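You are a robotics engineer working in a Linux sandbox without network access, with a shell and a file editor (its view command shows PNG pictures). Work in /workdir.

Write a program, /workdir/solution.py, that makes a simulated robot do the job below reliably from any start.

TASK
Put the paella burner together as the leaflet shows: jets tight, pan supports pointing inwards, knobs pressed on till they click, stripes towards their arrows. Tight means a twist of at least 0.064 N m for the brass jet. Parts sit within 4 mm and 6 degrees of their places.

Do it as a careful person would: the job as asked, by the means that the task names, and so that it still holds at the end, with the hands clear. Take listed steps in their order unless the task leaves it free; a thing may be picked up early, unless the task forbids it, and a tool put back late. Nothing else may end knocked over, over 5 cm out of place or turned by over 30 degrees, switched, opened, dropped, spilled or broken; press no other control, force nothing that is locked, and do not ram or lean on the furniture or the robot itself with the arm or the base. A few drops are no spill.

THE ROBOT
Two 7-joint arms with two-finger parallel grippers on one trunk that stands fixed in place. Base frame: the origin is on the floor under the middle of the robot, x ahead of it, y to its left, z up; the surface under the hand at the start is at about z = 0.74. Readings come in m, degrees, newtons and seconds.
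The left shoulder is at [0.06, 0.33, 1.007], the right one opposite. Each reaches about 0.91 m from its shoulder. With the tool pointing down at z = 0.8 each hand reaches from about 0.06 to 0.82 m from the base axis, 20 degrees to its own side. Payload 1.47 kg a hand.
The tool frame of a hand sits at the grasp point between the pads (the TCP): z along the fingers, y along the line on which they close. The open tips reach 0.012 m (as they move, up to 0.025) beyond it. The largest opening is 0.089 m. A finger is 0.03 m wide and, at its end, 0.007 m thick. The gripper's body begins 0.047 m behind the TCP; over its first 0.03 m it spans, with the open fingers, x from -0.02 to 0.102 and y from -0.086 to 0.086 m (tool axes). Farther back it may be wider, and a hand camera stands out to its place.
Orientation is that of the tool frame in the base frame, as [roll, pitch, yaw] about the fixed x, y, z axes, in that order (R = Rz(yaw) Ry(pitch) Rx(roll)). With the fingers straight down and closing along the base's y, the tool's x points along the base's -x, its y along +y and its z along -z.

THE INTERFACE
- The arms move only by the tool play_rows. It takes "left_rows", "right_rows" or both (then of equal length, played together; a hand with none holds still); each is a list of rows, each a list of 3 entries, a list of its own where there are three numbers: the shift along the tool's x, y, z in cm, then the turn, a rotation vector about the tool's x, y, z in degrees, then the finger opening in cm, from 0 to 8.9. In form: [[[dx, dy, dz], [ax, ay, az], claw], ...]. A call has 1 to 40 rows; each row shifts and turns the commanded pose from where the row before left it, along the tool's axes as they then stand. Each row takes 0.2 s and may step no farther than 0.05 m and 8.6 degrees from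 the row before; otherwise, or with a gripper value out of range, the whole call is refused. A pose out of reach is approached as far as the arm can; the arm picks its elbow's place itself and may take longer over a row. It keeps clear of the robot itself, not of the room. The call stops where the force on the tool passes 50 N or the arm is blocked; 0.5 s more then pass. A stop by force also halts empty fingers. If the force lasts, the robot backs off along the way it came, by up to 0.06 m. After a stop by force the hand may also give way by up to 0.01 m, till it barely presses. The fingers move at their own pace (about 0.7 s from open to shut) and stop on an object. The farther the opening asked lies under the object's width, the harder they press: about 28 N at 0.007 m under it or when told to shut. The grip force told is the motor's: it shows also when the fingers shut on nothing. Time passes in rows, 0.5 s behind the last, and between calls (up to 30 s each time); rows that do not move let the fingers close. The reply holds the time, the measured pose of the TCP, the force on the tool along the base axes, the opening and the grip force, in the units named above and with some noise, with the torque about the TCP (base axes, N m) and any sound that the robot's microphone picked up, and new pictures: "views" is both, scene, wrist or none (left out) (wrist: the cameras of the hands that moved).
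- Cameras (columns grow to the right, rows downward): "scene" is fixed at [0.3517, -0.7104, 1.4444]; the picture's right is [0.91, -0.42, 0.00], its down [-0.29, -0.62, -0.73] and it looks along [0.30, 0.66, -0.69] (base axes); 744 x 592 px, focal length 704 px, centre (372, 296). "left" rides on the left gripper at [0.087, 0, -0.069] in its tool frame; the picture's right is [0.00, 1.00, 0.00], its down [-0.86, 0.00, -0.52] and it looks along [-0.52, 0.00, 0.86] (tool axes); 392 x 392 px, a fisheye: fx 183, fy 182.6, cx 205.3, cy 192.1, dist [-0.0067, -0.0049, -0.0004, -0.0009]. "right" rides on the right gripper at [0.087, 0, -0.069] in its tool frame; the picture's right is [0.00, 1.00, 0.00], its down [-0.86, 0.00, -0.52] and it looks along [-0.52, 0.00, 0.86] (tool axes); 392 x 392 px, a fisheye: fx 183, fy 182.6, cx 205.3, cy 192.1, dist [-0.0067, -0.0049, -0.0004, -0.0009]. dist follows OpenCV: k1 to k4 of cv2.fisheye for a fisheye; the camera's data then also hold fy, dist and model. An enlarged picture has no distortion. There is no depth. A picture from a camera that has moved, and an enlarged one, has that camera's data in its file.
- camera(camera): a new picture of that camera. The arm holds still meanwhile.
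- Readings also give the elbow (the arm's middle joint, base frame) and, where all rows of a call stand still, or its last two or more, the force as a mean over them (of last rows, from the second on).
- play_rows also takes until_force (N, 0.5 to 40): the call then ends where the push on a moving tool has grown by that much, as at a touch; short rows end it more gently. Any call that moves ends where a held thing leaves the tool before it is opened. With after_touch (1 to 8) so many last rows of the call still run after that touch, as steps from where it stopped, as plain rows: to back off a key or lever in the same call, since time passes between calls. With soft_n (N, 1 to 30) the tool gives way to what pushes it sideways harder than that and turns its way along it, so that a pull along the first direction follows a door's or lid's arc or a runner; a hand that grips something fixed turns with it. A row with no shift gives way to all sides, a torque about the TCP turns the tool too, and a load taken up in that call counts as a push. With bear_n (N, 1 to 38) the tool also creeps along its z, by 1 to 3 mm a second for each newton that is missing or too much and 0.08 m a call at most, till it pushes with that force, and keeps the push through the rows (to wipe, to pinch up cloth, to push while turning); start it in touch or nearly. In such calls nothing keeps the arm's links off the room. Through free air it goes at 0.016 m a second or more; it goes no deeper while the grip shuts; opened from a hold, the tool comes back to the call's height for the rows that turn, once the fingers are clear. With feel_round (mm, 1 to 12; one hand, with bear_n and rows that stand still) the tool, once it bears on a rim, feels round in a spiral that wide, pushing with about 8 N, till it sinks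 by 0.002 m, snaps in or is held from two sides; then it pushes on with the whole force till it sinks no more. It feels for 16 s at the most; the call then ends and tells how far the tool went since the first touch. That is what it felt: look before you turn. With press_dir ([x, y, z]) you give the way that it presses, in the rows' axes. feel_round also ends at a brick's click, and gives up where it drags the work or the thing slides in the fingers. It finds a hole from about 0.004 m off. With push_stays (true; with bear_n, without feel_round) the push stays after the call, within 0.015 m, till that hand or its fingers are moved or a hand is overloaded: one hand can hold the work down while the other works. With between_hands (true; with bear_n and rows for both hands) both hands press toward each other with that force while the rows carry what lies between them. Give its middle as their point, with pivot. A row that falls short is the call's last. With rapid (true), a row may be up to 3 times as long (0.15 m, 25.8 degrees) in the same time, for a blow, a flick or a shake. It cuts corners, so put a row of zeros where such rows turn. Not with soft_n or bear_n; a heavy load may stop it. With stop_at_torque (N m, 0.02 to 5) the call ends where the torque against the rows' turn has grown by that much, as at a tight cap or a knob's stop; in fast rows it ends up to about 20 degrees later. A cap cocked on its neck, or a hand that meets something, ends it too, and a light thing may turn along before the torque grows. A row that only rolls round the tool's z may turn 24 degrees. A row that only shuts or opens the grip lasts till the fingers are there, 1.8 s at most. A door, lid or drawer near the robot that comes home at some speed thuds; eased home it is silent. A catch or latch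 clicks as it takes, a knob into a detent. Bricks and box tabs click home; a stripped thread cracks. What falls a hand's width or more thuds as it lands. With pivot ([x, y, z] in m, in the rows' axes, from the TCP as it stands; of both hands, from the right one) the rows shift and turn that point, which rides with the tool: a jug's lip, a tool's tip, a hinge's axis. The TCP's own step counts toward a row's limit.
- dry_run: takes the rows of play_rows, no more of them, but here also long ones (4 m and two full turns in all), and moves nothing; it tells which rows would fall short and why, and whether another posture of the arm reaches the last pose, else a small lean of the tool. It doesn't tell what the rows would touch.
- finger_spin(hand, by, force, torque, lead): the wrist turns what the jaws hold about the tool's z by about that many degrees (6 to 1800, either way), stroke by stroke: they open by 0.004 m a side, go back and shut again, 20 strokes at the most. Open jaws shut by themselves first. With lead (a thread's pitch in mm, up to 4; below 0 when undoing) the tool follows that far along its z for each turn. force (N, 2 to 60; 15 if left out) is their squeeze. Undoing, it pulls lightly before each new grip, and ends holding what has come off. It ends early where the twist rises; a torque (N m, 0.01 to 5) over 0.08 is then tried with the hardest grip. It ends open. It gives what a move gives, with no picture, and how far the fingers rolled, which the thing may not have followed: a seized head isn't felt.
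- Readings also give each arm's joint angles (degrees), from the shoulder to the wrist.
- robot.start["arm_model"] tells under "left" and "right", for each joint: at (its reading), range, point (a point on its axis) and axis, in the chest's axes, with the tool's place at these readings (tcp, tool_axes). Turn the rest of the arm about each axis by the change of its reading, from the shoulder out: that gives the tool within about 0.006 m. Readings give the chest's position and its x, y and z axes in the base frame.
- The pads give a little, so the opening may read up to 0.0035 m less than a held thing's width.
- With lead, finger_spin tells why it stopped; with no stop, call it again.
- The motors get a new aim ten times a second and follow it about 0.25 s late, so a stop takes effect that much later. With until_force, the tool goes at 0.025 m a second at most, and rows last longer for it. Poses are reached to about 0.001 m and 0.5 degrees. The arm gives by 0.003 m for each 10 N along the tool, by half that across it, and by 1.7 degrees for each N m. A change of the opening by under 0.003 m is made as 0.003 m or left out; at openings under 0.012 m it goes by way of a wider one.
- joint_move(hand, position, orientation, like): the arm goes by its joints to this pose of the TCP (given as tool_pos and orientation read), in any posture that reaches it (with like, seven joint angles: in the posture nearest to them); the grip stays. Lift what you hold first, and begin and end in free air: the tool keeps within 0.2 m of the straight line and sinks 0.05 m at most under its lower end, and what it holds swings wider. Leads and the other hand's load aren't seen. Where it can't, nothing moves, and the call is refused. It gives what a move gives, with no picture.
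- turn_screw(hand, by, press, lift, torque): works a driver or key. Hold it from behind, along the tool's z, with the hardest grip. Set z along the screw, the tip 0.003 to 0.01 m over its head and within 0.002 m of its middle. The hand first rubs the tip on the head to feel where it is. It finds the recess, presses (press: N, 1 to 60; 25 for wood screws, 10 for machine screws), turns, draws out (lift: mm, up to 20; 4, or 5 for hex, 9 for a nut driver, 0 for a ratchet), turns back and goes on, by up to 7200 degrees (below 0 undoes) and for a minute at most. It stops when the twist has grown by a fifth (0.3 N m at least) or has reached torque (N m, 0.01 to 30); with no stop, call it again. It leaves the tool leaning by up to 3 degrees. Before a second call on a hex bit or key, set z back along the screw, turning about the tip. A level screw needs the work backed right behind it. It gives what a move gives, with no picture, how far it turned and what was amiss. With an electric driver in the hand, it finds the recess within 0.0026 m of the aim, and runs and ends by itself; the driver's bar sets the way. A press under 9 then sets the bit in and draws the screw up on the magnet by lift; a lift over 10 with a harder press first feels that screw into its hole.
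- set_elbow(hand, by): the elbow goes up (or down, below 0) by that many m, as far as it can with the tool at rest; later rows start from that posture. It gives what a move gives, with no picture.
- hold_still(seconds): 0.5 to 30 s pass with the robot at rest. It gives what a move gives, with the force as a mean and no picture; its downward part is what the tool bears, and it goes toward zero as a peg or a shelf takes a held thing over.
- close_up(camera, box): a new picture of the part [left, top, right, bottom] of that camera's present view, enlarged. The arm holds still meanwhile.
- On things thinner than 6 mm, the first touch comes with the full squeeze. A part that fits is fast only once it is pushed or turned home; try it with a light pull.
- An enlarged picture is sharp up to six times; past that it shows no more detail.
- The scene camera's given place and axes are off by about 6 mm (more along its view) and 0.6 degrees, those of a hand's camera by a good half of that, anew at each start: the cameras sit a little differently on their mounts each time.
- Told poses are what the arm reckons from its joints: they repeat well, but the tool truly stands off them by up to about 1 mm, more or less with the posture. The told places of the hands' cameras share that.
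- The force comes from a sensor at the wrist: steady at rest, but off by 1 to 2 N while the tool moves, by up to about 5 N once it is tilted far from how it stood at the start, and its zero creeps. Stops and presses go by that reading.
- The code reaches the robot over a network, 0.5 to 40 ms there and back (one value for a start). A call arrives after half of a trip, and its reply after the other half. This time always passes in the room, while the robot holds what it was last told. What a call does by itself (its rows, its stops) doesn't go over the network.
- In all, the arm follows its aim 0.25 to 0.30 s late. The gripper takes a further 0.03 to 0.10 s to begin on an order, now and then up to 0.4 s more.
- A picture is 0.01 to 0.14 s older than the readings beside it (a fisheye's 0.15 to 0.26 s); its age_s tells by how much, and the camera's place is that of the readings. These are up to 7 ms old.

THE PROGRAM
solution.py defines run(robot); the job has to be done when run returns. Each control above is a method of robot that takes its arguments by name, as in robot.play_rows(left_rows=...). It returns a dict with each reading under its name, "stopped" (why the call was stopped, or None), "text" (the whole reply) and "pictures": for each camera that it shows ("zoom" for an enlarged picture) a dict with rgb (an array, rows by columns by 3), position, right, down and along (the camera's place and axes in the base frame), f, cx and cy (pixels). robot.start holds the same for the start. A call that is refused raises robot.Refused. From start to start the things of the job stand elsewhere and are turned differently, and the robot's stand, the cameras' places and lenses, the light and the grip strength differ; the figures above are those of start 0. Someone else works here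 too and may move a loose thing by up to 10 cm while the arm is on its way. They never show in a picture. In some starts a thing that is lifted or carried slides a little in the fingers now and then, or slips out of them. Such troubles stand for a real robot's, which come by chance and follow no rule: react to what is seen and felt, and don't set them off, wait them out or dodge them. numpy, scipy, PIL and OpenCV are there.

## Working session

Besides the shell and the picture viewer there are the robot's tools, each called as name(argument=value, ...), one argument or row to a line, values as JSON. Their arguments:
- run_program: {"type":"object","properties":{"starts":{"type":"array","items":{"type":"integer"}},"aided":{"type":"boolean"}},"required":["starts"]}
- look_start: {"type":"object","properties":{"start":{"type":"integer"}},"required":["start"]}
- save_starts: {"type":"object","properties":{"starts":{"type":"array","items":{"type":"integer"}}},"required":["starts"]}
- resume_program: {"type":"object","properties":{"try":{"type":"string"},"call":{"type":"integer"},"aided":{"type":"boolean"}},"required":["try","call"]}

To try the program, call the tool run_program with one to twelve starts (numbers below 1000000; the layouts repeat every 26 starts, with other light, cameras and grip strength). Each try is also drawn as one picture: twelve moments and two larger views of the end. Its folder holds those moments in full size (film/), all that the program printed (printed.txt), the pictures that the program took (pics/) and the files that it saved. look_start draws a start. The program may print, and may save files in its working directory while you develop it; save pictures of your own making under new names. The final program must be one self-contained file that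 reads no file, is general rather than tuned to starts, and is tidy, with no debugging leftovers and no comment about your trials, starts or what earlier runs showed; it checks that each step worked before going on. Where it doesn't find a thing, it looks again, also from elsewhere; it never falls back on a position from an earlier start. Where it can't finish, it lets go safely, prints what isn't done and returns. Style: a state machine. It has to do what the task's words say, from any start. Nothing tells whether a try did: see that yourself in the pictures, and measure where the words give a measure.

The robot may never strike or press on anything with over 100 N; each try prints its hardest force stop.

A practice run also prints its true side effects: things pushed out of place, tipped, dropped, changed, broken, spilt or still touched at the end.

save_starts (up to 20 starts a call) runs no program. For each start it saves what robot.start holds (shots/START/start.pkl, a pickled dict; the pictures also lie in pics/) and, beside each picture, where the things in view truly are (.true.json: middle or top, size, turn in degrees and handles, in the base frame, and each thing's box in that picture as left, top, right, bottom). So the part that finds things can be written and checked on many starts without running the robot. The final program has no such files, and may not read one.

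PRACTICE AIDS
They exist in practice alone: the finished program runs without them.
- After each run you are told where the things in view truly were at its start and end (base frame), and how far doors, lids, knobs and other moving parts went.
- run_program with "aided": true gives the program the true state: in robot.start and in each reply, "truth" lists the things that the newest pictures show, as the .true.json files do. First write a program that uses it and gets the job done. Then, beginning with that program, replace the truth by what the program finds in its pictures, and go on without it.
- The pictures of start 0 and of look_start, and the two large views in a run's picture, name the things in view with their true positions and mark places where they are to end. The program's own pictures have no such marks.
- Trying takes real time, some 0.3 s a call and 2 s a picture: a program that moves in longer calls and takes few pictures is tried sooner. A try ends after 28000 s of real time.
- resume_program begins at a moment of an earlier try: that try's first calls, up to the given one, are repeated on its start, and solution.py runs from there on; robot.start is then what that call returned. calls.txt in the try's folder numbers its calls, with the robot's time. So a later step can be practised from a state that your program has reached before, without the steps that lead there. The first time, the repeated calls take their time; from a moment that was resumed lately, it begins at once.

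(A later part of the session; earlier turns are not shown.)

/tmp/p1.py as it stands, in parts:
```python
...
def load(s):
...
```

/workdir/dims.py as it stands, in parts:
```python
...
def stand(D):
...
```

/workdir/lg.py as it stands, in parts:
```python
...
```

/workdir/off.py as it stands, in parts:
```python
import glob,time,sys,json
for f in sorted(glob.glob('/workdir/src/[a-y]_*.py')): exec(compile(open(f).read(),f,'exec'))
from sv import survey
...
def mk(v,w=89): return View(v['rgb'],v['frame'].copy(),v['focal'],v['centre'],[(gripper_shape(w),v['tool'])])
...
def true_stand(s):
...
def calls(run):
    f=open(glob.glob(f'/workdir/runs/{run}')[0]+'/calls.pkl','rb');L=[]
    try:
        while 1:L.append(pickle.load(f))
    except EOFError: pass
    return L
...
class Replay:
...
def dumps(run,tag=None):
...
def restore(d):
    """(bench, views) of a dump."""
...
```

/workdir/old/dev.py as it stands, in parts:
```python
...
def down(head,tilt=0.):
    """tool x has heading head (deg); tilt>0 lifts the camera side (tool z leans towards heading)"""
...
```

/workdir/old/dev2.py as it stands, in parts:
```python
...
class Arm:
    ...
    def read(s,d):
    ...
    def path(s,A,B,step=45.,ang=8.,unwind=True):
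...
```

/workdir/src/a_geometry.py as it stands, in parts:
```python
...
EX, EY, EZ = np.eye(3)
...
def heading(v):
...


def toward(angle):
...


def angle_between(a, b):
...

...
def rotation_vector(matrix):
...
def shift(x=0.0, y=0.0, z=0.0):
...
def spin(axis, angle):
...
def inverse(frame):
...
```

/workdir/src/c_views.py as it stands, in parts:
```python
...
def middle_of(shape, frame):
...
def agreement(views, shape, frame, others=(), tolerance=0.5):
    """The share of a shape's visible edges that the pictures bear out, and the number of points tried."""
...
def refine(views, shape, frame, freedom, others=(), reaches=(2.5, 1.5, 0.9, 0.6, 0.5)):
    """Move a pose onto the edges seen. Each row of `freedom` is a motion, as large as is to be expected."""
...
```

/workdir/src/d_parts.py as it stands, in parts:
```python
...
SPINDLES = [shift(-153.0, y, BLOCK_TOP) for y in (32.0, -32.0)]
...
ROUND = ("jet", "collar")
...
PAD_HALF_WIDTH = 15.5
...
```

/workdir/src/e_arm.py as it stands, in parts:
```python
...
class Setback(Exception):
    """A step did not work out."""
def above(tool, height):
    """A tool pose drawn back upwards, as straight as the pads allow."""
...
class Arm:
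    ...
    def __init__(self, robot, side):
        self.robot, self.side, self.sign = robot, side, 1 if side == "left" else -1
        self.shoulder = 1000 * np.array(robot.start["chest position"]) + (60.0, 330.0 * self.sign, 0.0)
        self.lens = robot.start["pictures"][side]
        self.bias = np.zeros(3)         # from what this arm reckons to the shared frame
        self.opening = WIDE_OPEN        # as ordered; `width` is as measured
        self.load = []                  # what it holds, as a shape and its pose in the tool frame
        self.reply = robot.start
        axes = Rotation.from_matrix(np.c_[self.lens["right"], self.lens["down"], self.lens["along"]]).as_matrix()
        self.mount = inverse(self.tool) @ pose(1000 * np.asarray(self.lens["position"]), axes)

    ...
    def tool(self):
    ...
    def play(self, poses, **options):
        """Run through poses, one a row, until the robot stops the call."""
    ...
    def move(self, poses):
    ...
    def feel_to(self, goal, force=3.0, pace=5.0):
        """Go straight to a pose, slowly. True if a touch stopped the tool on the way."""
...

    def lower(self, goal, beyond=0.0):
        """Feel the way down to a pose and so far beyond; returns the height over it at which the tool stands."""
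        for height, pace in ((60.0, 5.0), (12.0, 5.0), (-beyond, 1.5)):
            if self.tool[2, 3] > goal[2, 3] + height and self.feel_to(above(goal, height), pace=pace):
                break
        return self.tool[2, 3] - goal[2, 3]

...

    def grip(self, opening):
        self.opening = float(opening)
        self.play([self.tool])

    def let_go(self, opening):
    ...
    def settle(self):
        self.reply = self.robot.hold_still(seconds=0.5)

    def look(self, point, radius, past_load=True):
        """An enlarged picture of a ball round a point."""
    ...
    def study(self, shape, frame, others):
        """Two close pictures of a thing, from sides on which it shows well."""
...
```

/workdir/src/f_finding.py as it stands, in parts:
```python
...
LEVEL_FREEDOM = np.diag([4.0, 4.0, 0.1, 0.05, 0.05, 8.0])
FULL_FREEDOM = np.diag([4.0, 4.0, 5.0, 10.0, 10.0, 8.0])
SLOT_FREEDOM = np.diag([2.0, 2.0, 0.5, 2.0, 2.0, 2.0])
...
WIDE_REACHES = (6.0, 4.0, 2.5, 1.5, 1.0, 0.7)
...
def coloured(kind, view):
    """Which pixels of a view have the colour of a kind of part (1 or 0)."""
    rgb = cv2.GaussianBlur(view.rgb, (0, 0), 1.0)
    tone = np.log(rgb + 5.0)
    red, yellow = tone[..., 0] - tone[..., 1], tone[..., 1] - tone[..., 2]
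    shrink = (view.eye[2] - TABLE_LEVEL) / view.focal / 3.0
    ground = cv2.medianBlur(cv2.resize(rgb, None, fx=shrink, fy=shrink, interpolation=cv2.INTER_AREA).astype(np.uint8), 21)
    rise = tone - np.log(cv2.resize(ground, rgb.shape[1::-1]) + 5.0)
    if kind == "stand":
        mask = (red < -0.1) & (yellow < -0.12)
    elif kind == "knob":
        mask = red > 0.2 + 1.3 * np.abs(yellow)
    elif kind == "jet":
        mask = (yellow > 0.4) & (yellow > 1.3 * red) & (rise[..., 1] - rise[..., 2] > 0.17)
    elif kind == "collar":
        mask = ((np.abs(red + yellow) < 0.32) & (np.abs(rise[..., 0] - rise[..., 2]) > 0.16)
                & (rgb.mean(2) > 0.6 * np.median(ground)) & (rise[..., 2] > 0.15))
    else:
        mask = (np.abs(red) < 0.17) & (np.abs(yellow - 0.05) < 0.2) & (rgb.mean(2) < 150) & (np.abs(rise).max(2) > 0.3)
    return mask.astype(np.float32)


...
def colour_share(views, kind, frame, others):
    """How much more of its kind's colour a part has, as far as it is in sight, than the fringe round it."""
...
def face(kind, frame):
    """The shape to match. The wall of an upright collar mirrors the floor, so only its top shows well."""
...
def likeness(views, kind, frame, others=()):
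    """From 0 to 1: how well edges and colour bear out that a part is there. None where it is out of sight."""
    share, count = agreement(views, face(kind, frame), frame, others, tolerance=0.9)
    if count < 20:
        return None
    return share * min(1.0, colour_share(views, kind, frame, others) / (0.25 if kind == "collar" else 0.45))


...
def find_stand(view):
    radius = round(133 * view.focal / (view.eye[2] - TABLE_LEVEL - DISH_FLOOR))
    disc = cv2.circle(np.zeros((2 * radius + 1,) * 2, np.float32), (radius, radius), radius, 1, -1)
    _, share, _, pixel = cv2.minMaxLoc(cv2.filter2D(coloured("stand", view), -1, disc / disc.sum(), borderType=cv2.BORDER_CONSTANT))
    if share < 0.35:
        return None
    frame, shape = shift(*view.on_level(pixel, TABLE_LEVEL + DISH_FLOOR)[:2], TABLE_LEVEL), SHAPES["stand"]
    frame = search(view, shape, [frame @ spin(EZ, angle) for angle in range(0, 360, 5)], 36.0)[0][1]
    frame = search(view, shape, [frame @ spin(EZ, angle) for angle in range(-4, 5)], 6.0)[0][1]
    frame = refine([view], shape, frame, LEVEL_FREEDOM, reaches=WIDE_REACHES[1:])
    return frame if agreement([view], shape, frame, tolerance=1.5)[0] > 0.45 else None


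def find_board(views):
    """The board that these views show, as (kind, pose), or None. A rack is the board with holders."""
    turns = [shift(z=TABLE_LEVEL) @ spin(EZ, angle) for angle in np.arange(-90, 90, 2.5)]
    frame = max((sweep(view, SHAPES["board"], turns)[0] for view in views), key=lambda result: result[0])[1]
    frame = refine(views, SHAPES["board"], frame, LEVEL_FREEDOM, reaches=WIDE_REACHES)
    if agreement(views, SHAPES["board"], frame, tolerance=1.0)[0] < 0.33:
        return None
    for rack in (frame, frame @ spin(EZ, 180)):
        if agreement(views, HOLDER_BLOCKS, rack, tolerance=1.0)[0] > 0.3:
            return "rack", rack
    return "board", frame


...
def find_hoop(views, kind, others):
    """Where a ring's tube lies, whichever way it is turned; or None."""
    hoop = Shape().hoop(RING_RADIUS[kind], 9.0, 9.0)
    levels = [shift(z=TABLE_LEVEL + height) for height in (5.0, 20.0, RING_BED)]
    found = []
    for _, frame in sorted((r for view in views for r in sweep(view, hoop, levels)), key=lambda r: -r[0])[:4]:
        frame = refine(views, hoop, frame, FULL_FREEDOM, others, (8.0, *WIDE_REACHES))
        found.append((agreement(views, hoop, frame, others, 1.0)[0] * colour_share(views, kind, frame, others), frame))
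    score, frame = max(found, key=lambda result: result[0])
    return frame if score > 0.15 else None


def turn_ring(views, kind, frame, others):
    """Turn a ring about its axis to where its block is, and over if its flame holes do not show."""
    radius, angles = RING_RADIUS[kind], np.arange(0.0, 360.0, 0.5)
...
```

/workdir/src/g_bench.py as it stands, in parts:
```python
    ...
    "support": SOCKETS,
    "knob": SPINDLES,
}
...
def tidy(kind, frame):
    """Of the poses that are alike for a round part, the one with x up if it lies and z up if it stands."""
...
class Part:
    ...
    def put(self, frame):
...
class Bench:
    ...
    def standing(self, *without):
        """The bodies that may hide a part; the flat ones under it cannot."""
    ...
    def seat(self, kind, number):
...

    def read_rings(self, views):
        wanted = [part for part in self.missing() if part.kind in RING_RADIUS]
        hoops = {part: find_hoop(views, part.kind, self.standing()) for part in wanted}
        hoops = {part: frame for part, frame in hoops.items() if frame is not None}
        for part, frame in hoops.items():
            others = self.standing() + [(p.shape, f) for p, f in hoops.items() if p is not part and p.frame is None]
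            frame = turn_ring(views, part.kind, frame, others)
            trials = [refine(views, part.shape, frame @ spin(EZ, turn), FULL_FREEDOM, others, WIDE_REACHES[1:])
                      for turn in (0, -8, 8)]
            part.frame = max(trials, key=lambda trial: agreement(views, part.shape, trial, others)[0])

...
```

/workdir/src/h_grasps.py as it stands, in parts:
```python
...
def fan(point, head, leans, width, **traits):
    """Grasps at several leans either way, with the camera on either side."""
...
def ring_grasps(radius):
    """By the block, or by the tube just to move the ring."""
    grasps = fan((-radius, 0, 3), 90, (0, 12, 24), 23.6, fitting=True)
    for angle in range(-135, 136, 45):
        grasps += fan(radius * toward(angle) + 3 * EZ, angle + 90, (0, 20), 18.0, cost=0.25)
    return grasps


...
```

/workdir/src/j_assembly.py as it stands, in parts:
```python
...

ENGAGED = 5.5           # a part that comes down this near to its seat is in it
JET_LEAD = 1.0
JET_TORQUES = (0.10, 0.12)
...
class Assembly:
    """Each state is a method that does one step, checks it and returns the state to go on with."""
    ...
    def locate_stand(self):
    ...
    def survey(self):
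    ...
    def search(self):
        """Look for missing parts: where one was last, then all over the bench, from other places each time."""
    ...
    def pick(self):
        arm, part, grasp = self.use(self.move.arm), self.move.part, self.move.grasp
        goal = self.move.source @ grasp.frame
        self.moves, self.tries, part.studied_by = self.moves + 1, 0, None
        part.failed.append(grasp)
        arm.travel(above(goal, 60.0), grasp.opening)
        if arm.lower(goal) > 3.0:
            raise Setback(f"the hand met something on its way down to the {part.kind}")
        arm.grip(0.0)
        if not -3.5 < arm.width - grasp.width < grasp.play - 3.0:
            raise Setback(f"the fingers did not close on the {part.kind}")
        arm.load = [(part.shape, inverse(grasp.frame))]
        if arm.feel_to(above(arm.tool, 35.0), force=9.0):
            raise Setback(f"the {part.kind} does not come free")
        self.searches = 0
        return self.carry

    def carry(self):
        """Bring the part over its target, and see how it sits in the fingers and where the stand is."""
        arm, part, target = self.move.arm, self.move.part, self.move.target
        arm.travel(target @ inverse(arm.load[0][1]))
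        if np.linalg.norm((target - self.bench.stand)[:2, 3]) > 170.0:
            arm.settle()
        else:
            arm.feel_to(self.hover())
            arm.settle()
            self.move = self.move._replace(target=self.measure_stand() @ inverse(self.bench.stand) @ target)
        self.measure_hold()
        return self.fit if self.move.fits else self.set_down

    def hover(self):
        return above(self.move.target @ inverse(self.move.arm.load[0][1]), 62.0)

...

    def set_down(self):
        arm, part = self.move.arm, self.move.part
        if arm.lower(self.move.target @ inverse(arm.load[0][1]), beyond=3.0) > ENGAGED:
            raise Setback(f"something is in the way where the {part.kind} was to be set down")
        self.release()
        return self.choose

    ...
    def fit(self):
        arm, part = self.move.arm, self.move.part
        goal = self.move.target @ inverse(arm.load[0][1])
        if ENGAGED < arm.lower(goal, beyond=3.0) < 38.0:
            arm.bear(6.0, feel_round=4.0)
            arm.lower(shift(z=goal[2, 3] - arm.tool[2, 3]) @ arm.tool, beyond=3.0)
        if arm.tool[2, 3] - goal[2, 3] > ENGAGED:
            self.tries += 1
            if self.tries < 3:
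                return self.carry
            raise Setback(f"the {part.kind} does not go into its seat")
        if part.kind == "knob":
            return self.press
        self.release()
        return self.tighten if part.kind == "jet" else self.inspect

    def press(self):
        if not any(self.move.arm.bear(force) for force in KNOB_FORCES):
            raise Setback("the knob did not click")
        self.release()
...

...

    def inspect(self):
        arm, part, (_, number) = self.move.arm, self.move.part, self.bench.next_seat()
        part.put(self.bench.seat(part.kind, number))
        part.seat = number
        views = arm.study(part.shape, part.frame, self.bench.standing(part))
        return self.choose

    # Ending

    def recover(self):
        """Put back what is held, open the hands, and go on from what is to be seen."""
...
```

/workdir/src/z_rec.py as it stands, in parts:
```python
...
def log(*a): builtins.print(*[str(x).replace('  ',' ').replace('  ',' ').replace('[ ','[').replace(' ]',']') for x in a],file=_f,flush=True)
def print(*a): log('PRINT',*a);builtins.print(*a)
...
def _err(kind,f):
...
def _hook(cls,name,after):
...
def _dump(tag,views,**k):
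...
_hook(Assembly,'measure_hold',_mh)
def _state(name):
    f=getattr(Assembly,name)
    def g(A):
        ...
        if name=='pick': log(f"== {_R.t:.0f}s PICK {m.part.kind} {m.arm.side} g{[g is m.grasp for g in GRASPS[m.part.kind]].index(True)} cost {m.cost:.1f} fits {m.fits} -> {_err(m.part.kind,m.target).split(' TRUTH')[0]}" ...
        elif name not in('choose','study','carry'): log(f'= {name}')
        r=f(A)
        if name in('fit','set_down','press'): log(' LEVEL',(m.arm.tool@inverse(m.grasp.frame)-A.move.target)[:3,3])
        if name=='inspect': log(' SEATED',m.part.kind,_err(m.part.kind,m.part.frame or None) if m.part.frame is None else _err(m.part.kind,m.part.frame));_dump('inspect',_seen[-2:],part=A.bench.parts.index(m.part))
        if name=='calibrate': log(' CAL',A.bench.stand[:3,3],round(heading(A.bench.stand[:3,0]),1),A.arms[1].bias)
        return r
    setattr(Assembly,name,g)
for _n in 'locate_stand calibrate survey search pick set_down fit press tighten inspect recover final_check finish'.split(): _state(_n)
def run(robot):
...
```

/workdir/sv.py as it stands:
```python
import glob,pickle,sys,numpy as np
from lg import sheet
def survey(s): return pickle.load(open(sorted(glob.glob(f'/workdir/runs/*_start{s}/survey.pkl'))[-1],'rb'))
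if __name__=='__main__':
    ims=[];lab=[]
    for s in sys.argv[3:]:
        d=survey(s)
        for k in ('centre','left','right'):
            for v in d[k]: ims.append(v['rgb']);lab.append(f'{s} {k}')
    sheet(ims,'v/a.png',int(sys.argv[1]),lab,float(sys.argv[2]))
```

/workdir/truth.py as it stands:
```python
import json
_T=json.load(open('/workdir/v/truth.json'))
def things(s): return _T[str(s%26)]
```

```bash
cd /workdir && cat > /tmp/i1.py <<'E'
import sys; sys.path.insert(0,'/workdir')
from off import *
import os
R={}
for run in sys.argv[1:]:
  for r in sorted(glob.glob('/workdir/runs/'+run)):
    for d in dumps(os.path.basename(r),'inspect'):
        b,V=restore(d);p=b.parts[d['part']];o=b.standing(p);seat=b.seat(p.kind,p.seat) if p.seat is not None else p.frame
        f=refine(V,face(p.kind,seat),seat,FULL_FREEDOM,o,WIDE_REACHES[1:])
        D=inverse(seat)@f;rv=rotation_vector(D[:3,:3])
        if p.kind in ROUND: rv[2]=0
        R.setdefault(p.kind,[]).append(f"{likeness(V,p.kind,f,o) or 0:.2f}/{np.linalg.norm(middle_of(p.shape,f)-middle_of(p.shape,seat)):.1f}/{np.linalg.norm(rv):.0f}".replace('0.','.'))
for k,v in R.items(): print(k,' '.join(v))
E
python /tmp/i1.py '021_*'
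```

```text
jet .92/.7/0 .95/.5/1 .92/.4/1 .94/.6/1 .93/.1/3 .93/.4/0 .92/.4/1 .93/.1/1
collar 1.00/1.0/1 1.00/.7/1 1.00/.4/1 1.00/.4/2 1.00/1.2/1 1.00/.7/2 1.00/1.2/2 1.00/.9/1
small ring .97/1.7/0 .96/.8/1 .91/.3/1 .96/1.3/1
large ring .80/1.5/0 .71/.9/1 .81/1.7/1 .73/1.2/1
support .60/3.8/1 .76/2.6/1 .96/1.9/2 .79/2.1/2 .88/1.8/2 .94/2.6/2 .94/2.5/2 .81/2.4/2 .91/2.4/2 .95/2.0/3 .80/2.6/2 .94/2.0/2 .19/2.5/2 .82/3.4/1 .69/2.7/2 .79/2.8/2
knob .95/2.4/1 .97/1.8/1 .94/2.2/2 .96/1.7/1 .97/2.4/1 .96/2.0/1 .96/1.6/1 .96/2.1/1
```

```bash
cd /workdir && python - <<'E'
p='/workdir/src/f_finding.py';s=open(p).read()
a=s.index("    frame = search(view, shape, [frame @ spin(EZ, angle) for angle in range(-4, 5)]");b=s.index("def find_board")
s=s[:a]+'''    found = []
    for quarter in range(0, 360, 90):
        trial = search(view, shape, [frame @ spin(EZ, quarter + angle) for angle in range(-4, 5)], 6.0)[0][1]
        trial = refine([view], shape, trial, LEVEL_FREEDOM, reaches=WIDE_REACHES[1:])
        found.append((agreement([view], shape, trial, tolerance=1.5)[0], trial))
    score, frame = max(found, key=lambda result: result[0])
    return frame if score > 0.45 else None


'''+s[b:]
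s=s.replace('''    return share * min(1.0, colour_share(views, kind, frame, others) / (0.25 if kind == "collar" else 0.45))
''','''    colour = colour_share(views, kind, frame, others) / (0.25 if kind == "collar" else 0.45)
    return share * np.clip(colour, 0.7 * (kind == "support" and frame[2, 2] > 0.9), 1.0)
''')
open(p,'w').write(s)

p='/workdir/src/h_grasps.py';s=open(p).read()
s=s.replace('''    for angle in range(-135, 136, 45):
        grasps += fan(radius * toward(angle) + 3 * EZ, angle + 90, (0, 20), 18.0, cost=0.25)''','''    bow = PAD_HALF_WIDTH ** 2 / (2 * (radius - 9.0))
    for angle in range(-135, 136, 45):
        grasps += fan((radius - bow / 2) * toward(angle) + 3 * EZ, angle + 90, (0, 20), 18.0 + bow, cost=0.25)''')
open(p,'w').write(s)

p='/workdir/src/g_bench.py';s=open(p).read()
s=s.replace('''    "knob": SPINDLES,''','''    "knob": [spindle @ shift(z=1.2) for spindle in SPINDLES],''')
s=s.replace('''        elif kind == "knob":
''','''        elif kind == "support":
            slots = [slot for slot in self.slots() if np.linalg.norm((slot - part.frame)[:3, 3]) < 45.0]
            frames += [refine(views, part.shape, slot @ spin(EZ, turn), SLOT_FREEDOM, others)
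                       for slot in slots for turn in (0, 180)]
        elif kind == "knob":
''')
s=s.replace('''    def read_rings(''','''    def confirm(self, views, part):
        """Whether close pictures show a fitted part in its seat."""
        seat, others, shape = self.seat(part.kind, part.seat), self.standing(part), face(part.kind, part.frame)
        frame = refine(views, shape, seat, FULL_FREEDOM, others, WIDE_REACHES[1:])
        error = inverse(seat) @ frame
        angle = angle_between(error[:3, 2], EZ) if part.kind in ROUND else np.linalg.norm(rotation_vector(error[:3, :3]))
        return agreement(views, shape, frame, others, 0.9)[0] > 0.5 and np.linalg.norm(error[:3, 3]) < 3.8 and angle < 5.5

    def read_rings(''')
open(p,'w').write(s)

p='/workdir/src/e_arm.py';s=open(p).read()
a=s.index("    def lower(");b=s.index("    def grip(")
s=s[:a]+'''    def lower(self, goal, entry=8.0, beyond=0.0):
        """Feel the way down to a pose, and slowly from the `entry` height on to so far `beyond` it."""
        for height, pace in ((65.0, 5.0), (entry + 4.0, 5.0), (-beyond, 1.5)):
            if self.tool[2, 3] > goal[2, 3] + height + 2.0:
                if self.feel_to(above(goal, height), pace=pace):
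                    break
                if height < 65.0 and np.linalg.norm((self.tool - above(goal, height))[:2, 3]) > 0.5:
                    self.play([above(goal, height)] * 2)

    def bear(self, force, **options):
        """Press straight down. Returns what was heard."""
        self.play([self.tool] * 8, bear_n=force, press_dir=(-self.tool[2, :3]).tolist(), **options)
        return self.reply.get("heard")

    def ease(self):
        """Take back a push, till the tool barely presses."""
        for _ in range(6):
            if self.push - self.free_push > 2.5:
                self.play([shift(z=0.42 * (self.push - self.free_push)) @ self.tool] * 2)

'''+s[b:]
s=s.replace('''        self.reply = self.robot.hold_still(seconds=0.5)
''','''        self.reply = self.robot.hold_still(seconds=0.5)
        self.free_push = self.push
''').replace('''        self.reply = robot.start
''','''        self.free_push = 0.0            # the upward force read at rest in free air
        self.reply = robot.start
''')
s=s.replace('''        self.load = []
        self.grip(opening)''','''        self.ease()
        self.load = []
        self.grip(opening)''')
open(p,'w').write(s)

p='/workdir/src/j_assembly.py';s=open(p).read()
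s=s.replace('''ENGAGED = 5.5           # a part that comes down this near to its seat is in it
''','''# How high over its seat a part is when it first meets it.
ENTRY = {"jet": 11.0, "collar": 34.0, "small ring": 10.0, "large ring": 10.0, "support": 24.0, "knob": 7.3}
''')
s=s.replace('''        if arm.lower(goal) > 3.0:
''','''        arm.lower(goal, entry=20.0)
        if arm.tool[2, 3] > goal[2, 3] + 3.0:
''')
a=s.index("    def set_down(");b=s.index("    def press(")
s=s[:a]+'''    def bring_down(self, target, seated):
        """Lower the held part to a pose, and feel it in if that is a seat. True if it got there."""
        arm, kind = self.move.arm, self.move.part.kind
        goal = target @ inverse(arm.load[0][1])
        entry = ENTRY[kind] if seated or kind == "support" and target[2, 2] > 0.9 else 0.0
        near = min(5.5, entry - 3.0) if entry else 5.5
        arm.lower(goal, entry, beyond=3.0)
        for options in ({}, {"feel_round": 4.0}):
            if near < arm.tool[2, 3] - goal[2, 3] < entry + 8.0:
                arm.bear(6.0, **options)
        return arm.tool[2, 3] - goal[2, 3] <= near

    def release(self):
        arm, part = self.move.arm, self.move.part
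        part.put(tidy(part.kind, arm.tool @ arm.load[0][1]))
        arm.let_go(self.move.grasp.opening)

    def place(self):
        kind = self.move.part.kind
        if not self.bring_down(self.move.target, self.move.fits):
            self.move.arm.ease()
            self.tries += 1
            if self.tries < 3 and (self.move.fits or kind == "support"):
                return self.carry
            raise Setback(f"the {kind} does not go down to its place")
        if self.move.fits and kind == "knob":
            return self.press
        self.release()
        return self.choose if not self.move.fits else self.tighten if kind == "jet" else self.inspect

'''+s[b:]
s=s.replace("        return self.fit if self.move.fits else self.set_down\n","        return self.place\n")
s=s.replace('''                arm.lower(goal, beyond=3.0)
                failed''','''                self.bring_down(self.move.source, False)
                failed''')
a=s.index("        part.put(self.bench.seat(part.kind, number))");b=s.index("    # Ending")
s=s[:a]+'''        part.put(self.bench.seat(part.kind, number))
        part.seat = number
        if not self.bench.confirm(arm.study(part.shape, part.frame, self.bench.standing(part)), part):
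            part.seat = None
            raise Setback(f"the {part.kind} is not seen to sit in its seat")
        return self.choose

'''+s[b:]
s=s.replace("return above(self.move.target @ inverse(self.move.arm.load[0][1]), 62.0)","return above(self.move.target @ inverse(self.move.arm.load[0][1]), 64.0)")
open(p,'w').write(s)
p='/workdir/src/z_rec.py';s=open(p).read()
s=s.replace("pick set_down fit press","pick place press").replace("name in('fit','set_down','press')","name in('place','press')").replace("name not in('choose','study','carry')","name not in('choose','study','carry','place','inspect')")
a=s.index("        if name=='inspect'");b=s.index("        if name=='calibrate'")
s=s[:a]+s[b:]
s=s.replace("def _state(name):","""def _cf(b,r,views,part): log(' SEATED',r,part.kind,_err(part.kind,part.frame));_dump('inspect',views,part=b.parts.index(part))
_hook(Bench,'confirm',_cf)
def _state(name):""")
open(p,'w').write(s)
E
cat > /tmp/s1.py <<'E'
import sys; sys.path.insert(0,'/workdir')
from off import *
import off
src=open('/workdir/src/f_finding.py').read().replace("    score, frame = max(found, key=lambda result: result[0])\n    return frame if score > 0.45","    LOG[:]=sorted(round(f[0],2) for f in found)[-2:];score, frame = max(found, key=lambda result: result[0])\n    return frame if score > 0.45");off.LOG=[];exec(src,off.__dict__)
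for s in map(int,sys.argv[1:]):
    w=survey(s)['centre'][0];v=mk({**w,'rgb':w['rgb'][25:-25,25:-25],'centre':w['centre']-25});f=off.find_stand(v);S=true_stand(s)
    print(s,off.LOG,'none' if f is None else 'ok' if np.linalg.norm((f-S)[:3,3])<9 and angle_between(f[:3,0],S[:3,0])<3 else 'BAD',end='; ' if s<24 else '\n')
E
./par.sh /tmp/s1.py; cat > /tmp/i2.py <<'E'
import sys; sys.path.insert(0,'/workdir')
from off import *
import os
for r in sorted(glob.glob('/workdir/runs/021*')):
    o=''
    for d in dumps(os.path.basename(r),'inspect'):
        b,V=restore(d);p=b.parts[d['part']];o+=p.kind[0] if b.confirm(V,p) else p.kind[0].upper()+'!'
    print(o)
R=Replay('021_start25');A=Assembly(R);A.locate_stand();print(heading(A.bench.stand[:3,0]))
E
python /tmp/i2.py
```

```text
0 [0.65, 0.92] ok; 2 [0.52, 0.67] ok; 4 [0.62, 0.9] ok; 6 [0.72, 0.93] ok; 8 [0.56, 0.65] ok; 10 [0.64, 0.92] ok; 12 [0.52, 0.7] ok; 14 [0.65, 0.92] ok; 16 [0.57, 0.86] ok; 18 [0.6, 0.93] ok; 20 [0.52, 0.93] ok; 22 [0.59, 0.67] ok; 24 [0.51, 0.66] ok
1 [0.57, 0.87] ok; 3 [0.53, 0.69] ok; 5 [0.49, 0.58] ok; 7 [0.63, 0.93] ok; 9 [0.51, 0.68] ok; 11 [0.57, 0.91] ok; 13 [0.7, 0.89] ok; 15 [0.55, 0.73] ok; 17 [0.58, 0.85] ok; 19 [0.47, 0.58] ok; 21 [0.64, 0.81] ok; 23 [0.65, 0.93] ok; 25 [0.65, 0.85] ok
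jjccslsssskk
jjccslsssskk
jjccslsssskk
jjccslsssskk
-2.8086845226280603
```

```bash
cd /workdir && ls && wc -l src/*.py && cat build.sh
```

```text
__pycache__
build.sh
ctx.sh
dims.py
lg.py
mont.py
off.py
old
par.sh
pics
plan_test.py
runs
shots
show.sh
solution.py
src
start0
sv.py
truth.py
v
   89 src/a_geometry.py
  135 src/b_shapes.py
  234 src/c_views.py
  125 src/d_parts.py
  246 src/e_arm.py
  181 src/f_finding.py
  217 src/g_bench.py
   95 src/h_grasps.py
  211 src/i_planning.py
  275 src/j_assembly.py
   83 src/z_rec.py
 1891 total
#!/bin/bash
cd /workdir; if [ "$1" = final ]; then cat src/[a-y]_*.py > solution.py; else cat src/[a-z]_*.py > solution.py; fi; python -m py_compile solution.py && python -m pyflakes solution.py 2>/dev/null | head
```

```bash
cd /workdir && cat src/j_assembly.py
```

```text
# ----------------------------------------------------------------------------------------------
# The state machine.
# ----------------------------------------------------------------------------------------------

# How high over its seat a part is when it first meets it.
ENTRY = {"jet": 11.0, "collar": 34.0, "small ring": 10.0, "large ring": 10.0, "support": 24.0, "knob": 7.3}
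JET_LEAD = 1.0
JET_TORQUES = (0.10, 0.12)
KNOB_FORCES = (14.0, 22.0, 30.0, 38.0)
MOST_MOVES, MOST_SETBACKS = 70, 25


class Assembly:
    """Each state is a method that does one step, checks it and returns the state to go on with."""

    def __init__(self, robot):
        self.robot, self.bench = robot, Bench()
        self.arms = [Arm(robot, "left"), Arm(robot, "right")]
        self.move = None        # the move under way
        self.part = None        # the part to look at
        self.lost_at = None     # where a missing part was last
        self.moves = self.setbacks = self.searches = self.tries = 0

    def run(self):
        state = self.locate_stand
        while state:
            try:
                state = state()
            except (Setback, self.robot.Refused) as trouble:
                print(f"Setback: {trouble}.")
                self.setbacks += 1
                state = self.recover if self.setbacks <= MOST_SETBACKS else self.finish if state != self.finish else None

    def use(self, arm):
        """An arm, with the other one out of its way."""
        self.arms[arm is self.arms[0]].park()
        return arm

    def arm_for(self, place):
        return self.use(min(self.arms, key=lambda arm: np.linalg.norm((arm.shoulder - place)[:2])))

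    def overview(self, x, y):
        return self.arm_for(np.array([x, y, TABLE_LEVEL])).overview(x, y)

    # Getting to know the bench

    def locate_stand(self):
        for arm in reversed(self.arms):
            arm.park()
        for x, y in ((600, 50), (700, 200), (700, -150), (520, 300), (520, -300)):
            self.bench.stand = find_stand(self.overview(x, y))
            if self.bench.stand is not None:
                return self.calibrate
        print("The burner stand is nowhere to be seen.")
        return self.finish

    def calibrate(self):
        """Learn from the stand how each camera sits on its hand, and how the arms' reckonings differ."""
        for arm in self.arms:
            views = []
            for side_angle, x, distance in ((-115, -105, 190), (-40, -70, 220), (20, -110, 160), (115, -105, 190)):
                point = apply(self.bench.stand, (x, 0, 25))
                tool = arm.viewpoint(point, side_angle, distance)
                views += [] if tool is None else [self.use(arm).look_from(tool, point, 85.0)]
            stand, correction = calibrate(views, SHAPES["stand"], self.bench.stand)
            if agreement(views, SHAPES["stand"], stand)[0] < 0.45:
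                self.bench.stand = None
                raise Setback("the close pictures do not match the stand")
            arm.mount = arm.mount @ correction
            if arm is self.arms[0]:
                self.bench.stand = stand
            else:
                arm.bias += (self.bench.stand - stand)[:3, 3]
        return self.survey

    def survey(self):
        (x, y, _), views = self.bench.stand[:3, 3], []
        for side in (-1, 1):
            views += [self.overview(x + ahead, y + 325 * side) for ahead in (-80, 50)]
            self.bench.read_board(views[-2:])
        self.bench.read_leaflet(views)
        self.bench.read_parts(views)
        return self.choose

    def search(self):
        """Look for missing parts: where one was last, then all over the bench, from other places each time."""
        (x, y, _), self.searches = self.bench.stand[:3, 3], self.searches + 1
        offset = 45.0 * toward(137.0 * self.searches)
        places = [(x + ahead, y + aside, 0) for aside in (-330, 0, 330) for ahead in (-130, 30)]
        if self.lost_at is not None:
            places, self.lost_at = [self.lost_at, self.lost_at - 2 * offset], None
        self.bench.read_parts([self.overview(*(place + offset)[:2]) for place in places])
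        return self.choose

    def choose(self):
        if self.bench.next_seat() is None:
            return self.final_check
        kind = self.bench.next_seat()[0]
        parts = [part for part in self.bench.loose() if part.kind == kind]
        self.move = next_move(self.bench, self.arms) if parts and self.lost_at is None else None
        unstudied = [part for part in parts if part.studied_by is None]
        if self.moves >= MOST_MOVES:
            return self.finish
        if self.lost_at is None and unstudied and (self.move is None or self.move.part.kind != kind):
            self.part, self.move = unstudied[0], None
            return self.study
        if self.move is None:
            return self.search if self.searches < 5 else self.finish
        self.part = self.move.part
        return self.pick if self.part.studied_by is self.move.arm else self.study

    def study(self):
        part = self.part
        arm = self.use(self.move.arm) if self.move else self.arm_for(part.middle)
        self.moves += 0.2
        frame = self.bench.read_closely(arm.study(part.shape, part.frame, self.bench.standing(part)), part)
        if frame is None:
            self.bench.mistaken.append(part.middle)
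            self.lose(part, part.middle)
        else:
            part.frame, part.studied_by = frame, arm
        return self.choose

    def lose(self, part, place):
        part.put(None)
        self.lost_at = place

    # Moving a part

    def pick(self):
        arm, part, grasp = self.use(self.move.arm), self.move.part, self.move.grasp
        goal = self.move.source @ grasp.frame
        self.moves, self.tries, part.studied_by = self.moves + 1, 0, None
        part.failed.append(grasp)
        arm.travel(above(goal, 60.0), grasp.opening)
        arm.lower(goal, entry=20.0)
        if arm.tool[2, 3] > goal[2, 3] + 3.0:
            raise Setback(f"the hand met something on its way down to the {part.kind}")
        arm.grip(0.0)
        if not -3.5 < arm.width - grasp.width < grasp.play - 3.0:
            raise Setback(f"the fingers did not close on the {part.kind}")
        arm.load = [(part.shape, inverse(grasp.frame))]
        if arm.feel_to(above(arm.tool, 35.0), force=9.0):
            raise Setback(f"the {part.kind} does not come free")
        self.searches = 0
        return self.carry

    def carry(self):
        """Bring the part over its target, and see how it sits in the fingers and where the stand is."""
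        arm, part, target = self.move.arm, self.move.part, self.move.target
        arm.travel(target @ inverse(arm.load[0][1]))
        if np.linalg.norm((target - self.bench.stand)[:2, 3]) > 170.0:
            arm.settle()
        else:
            arm.feel_to(self.hover())
            arm.settle()
            self.move = self.move._replace(target=self.measure_stand() @ inverse(self.bench.stand) @ target)
        self.measure_hold()
        return self.place

    def hover(self):
        return above(self.move.target @ inverse(self.move.arm.load[0][1]), 64.0)

    def measure_stand(self):
        """The stand's pose as the arm sees it from where it hovers."""
        arm, stand, shape = self.move.arm, self.bench.stand, SHAPES["stand"]
        point = apply(self.move.target, self.move.grasp.frame[:3, 3] * (1, 1, 0))
        others = self.bench.standing(self.move.part)[1:]
        views = [arm.look(point + 15.0 * EZ, 70.0)]
        seen = refine(views, shape, stand, STAND_FREEDOM, others)
        if agreement(views, shape, seen, others)[0] < 0.4:
            raise Setback("the stand is not where it was")
        return seen

    def measure_hold(self):
        arm, part = self.move.arm, self.move.part
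        frame = arm.tool @ arm.load[0][1]
        views = [arm.look(middle_of(part.shape, frame), min(part.shape.reach + 12.0, 80.0), past_load=False)]
        (x, y, z), zero = arm.tool[:3, :3].T, np.zeros(3)
        frame = refine(views, part.shape, frame, [[*x, *zero], [*0.3 * y, *zero], [*3 * z, *zero], [*zero, *2 * y]])
        arm.load = [(part.shape, inverse(arm.tool) @ frame)]

    def bring_down(self, target, seated):
        """Lower the held part to a pose, and feel it in if that is a seat. True if it got there."""
        arm, kind = self.move.arm, self.move.part.kind
        goal = target @ inverse(arm.load[0][1])
        entry = ENTRY[kind] if seated or kind == "support" and target[2, 2] > 0.9 else 0.0
        near = min(5.5, entry - 3.0) if entry else 5.5
        arm.lower(goal, entry, beyond=3.0)
        for options in ({}, {"feel_round": 4.0}):
            if near < arm.tool[2, 3] - goal[2, 3] < entry + 8.0:
                arm.bear(6.0, **options)
        return arm.tool[2, 3] - goal[2, 3] <= near

    def release(self):
        arm, part = self.move.arm, self.move.part
        part.put(tidy(part.kind, arm.tool @ arm.load[0][1]))
        arm.let_go(self.move.grasp.opening)

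    def place(self):
        kind = self.move.part.kind
        if not self.bring_down(self.move.target, self.move.fits):
            self.move.arm.ease()
            self.tries += 1
            if self.tries < 3 and (self.move.fits or kind == "support"):
                return self.carry
            raise Setback(f"the {kind} does not go down to its place")
        if self.move.fits and kind == "knob":
            return self.press
        self.release()
        return self.choose if not self.move.fits else self.tighten if kind == "jet" else self.inspect

    def press(self):
        if not any(self.move.arm.bear(force) for force in KNOB_FORCES):
            raise Setback("the knob did not click")
        self.release()
        return self.inspect

    def tighten(self):
        arm = self.move.arm
        arm.move([pose((*self.move.target[:2, 3], arm.tool[2, 3]), arm.tool[:3, :3])])
        for torque in JET_TORQUES:
            for _ in range(4):
                arm.reply = self.robot.finger_spin(hand=arm.side, by=1800, lead=JET_LEAD, torque=torque)
                if "twist" in (arm.reply["stopped"] or ""):
                    break
            else:
                raise Setback("the jet does not get tight")
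        return self.inspect

    def inspect(self):
        arm, part, (_, number) = self.move.arm, self.move.part, self.bench.next_seat()
        part.put(self.bench.seat(part.kind, number))
        part.seat = number
        if not self.bench.confirm(arm.study(part.shape, part.frame, self.bench.standing(part)), part):
            part.seat = None
            raise Setback(f"the {part.kind} is not seen to sit in its seat")
        return self.choose

    # Ending

    def recover(self):
        """Put back what is held, open the hands, and go on from what is to be seen."""
        for arm in self.arms:
            if arm.load and arm.width < 4.0:
                arm.load = []
                self.lose(self.move.part, arm.tool[:3, 3])
            elif arm.load:
                goal = self.move.source @ inverse(arm.load[0][1])
                if np.linalg.norm((goal - arm.tool)[:2, 3]) > 8.0:
                    arm.travel(goal)
                self.bring_down(self.move.source, False)
                failed = self.move.part.failed
                self.release()
                self.move.part.failed = failed
            elif arm.opening == 0.0:
                arm.let_go(self.move.grasp.opening)
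            arm.rise()
        return self.locate_stand if self.bench.stand is None else self.choose

    def final_check(self):
        return self.finish

    def finish(self):
        for arm in self.arms:
            arm.park()
        undone = [f"{len(self.bench.vacant(kind))} x {kind}" for kind in STEPS if self.bench.vacant(kind)]
        print("Not fitted: " + ", ".join(undone) + "." if undone else "The burner is put together.")
        return None


def run(robot):
    Assembly(robot).run()
```

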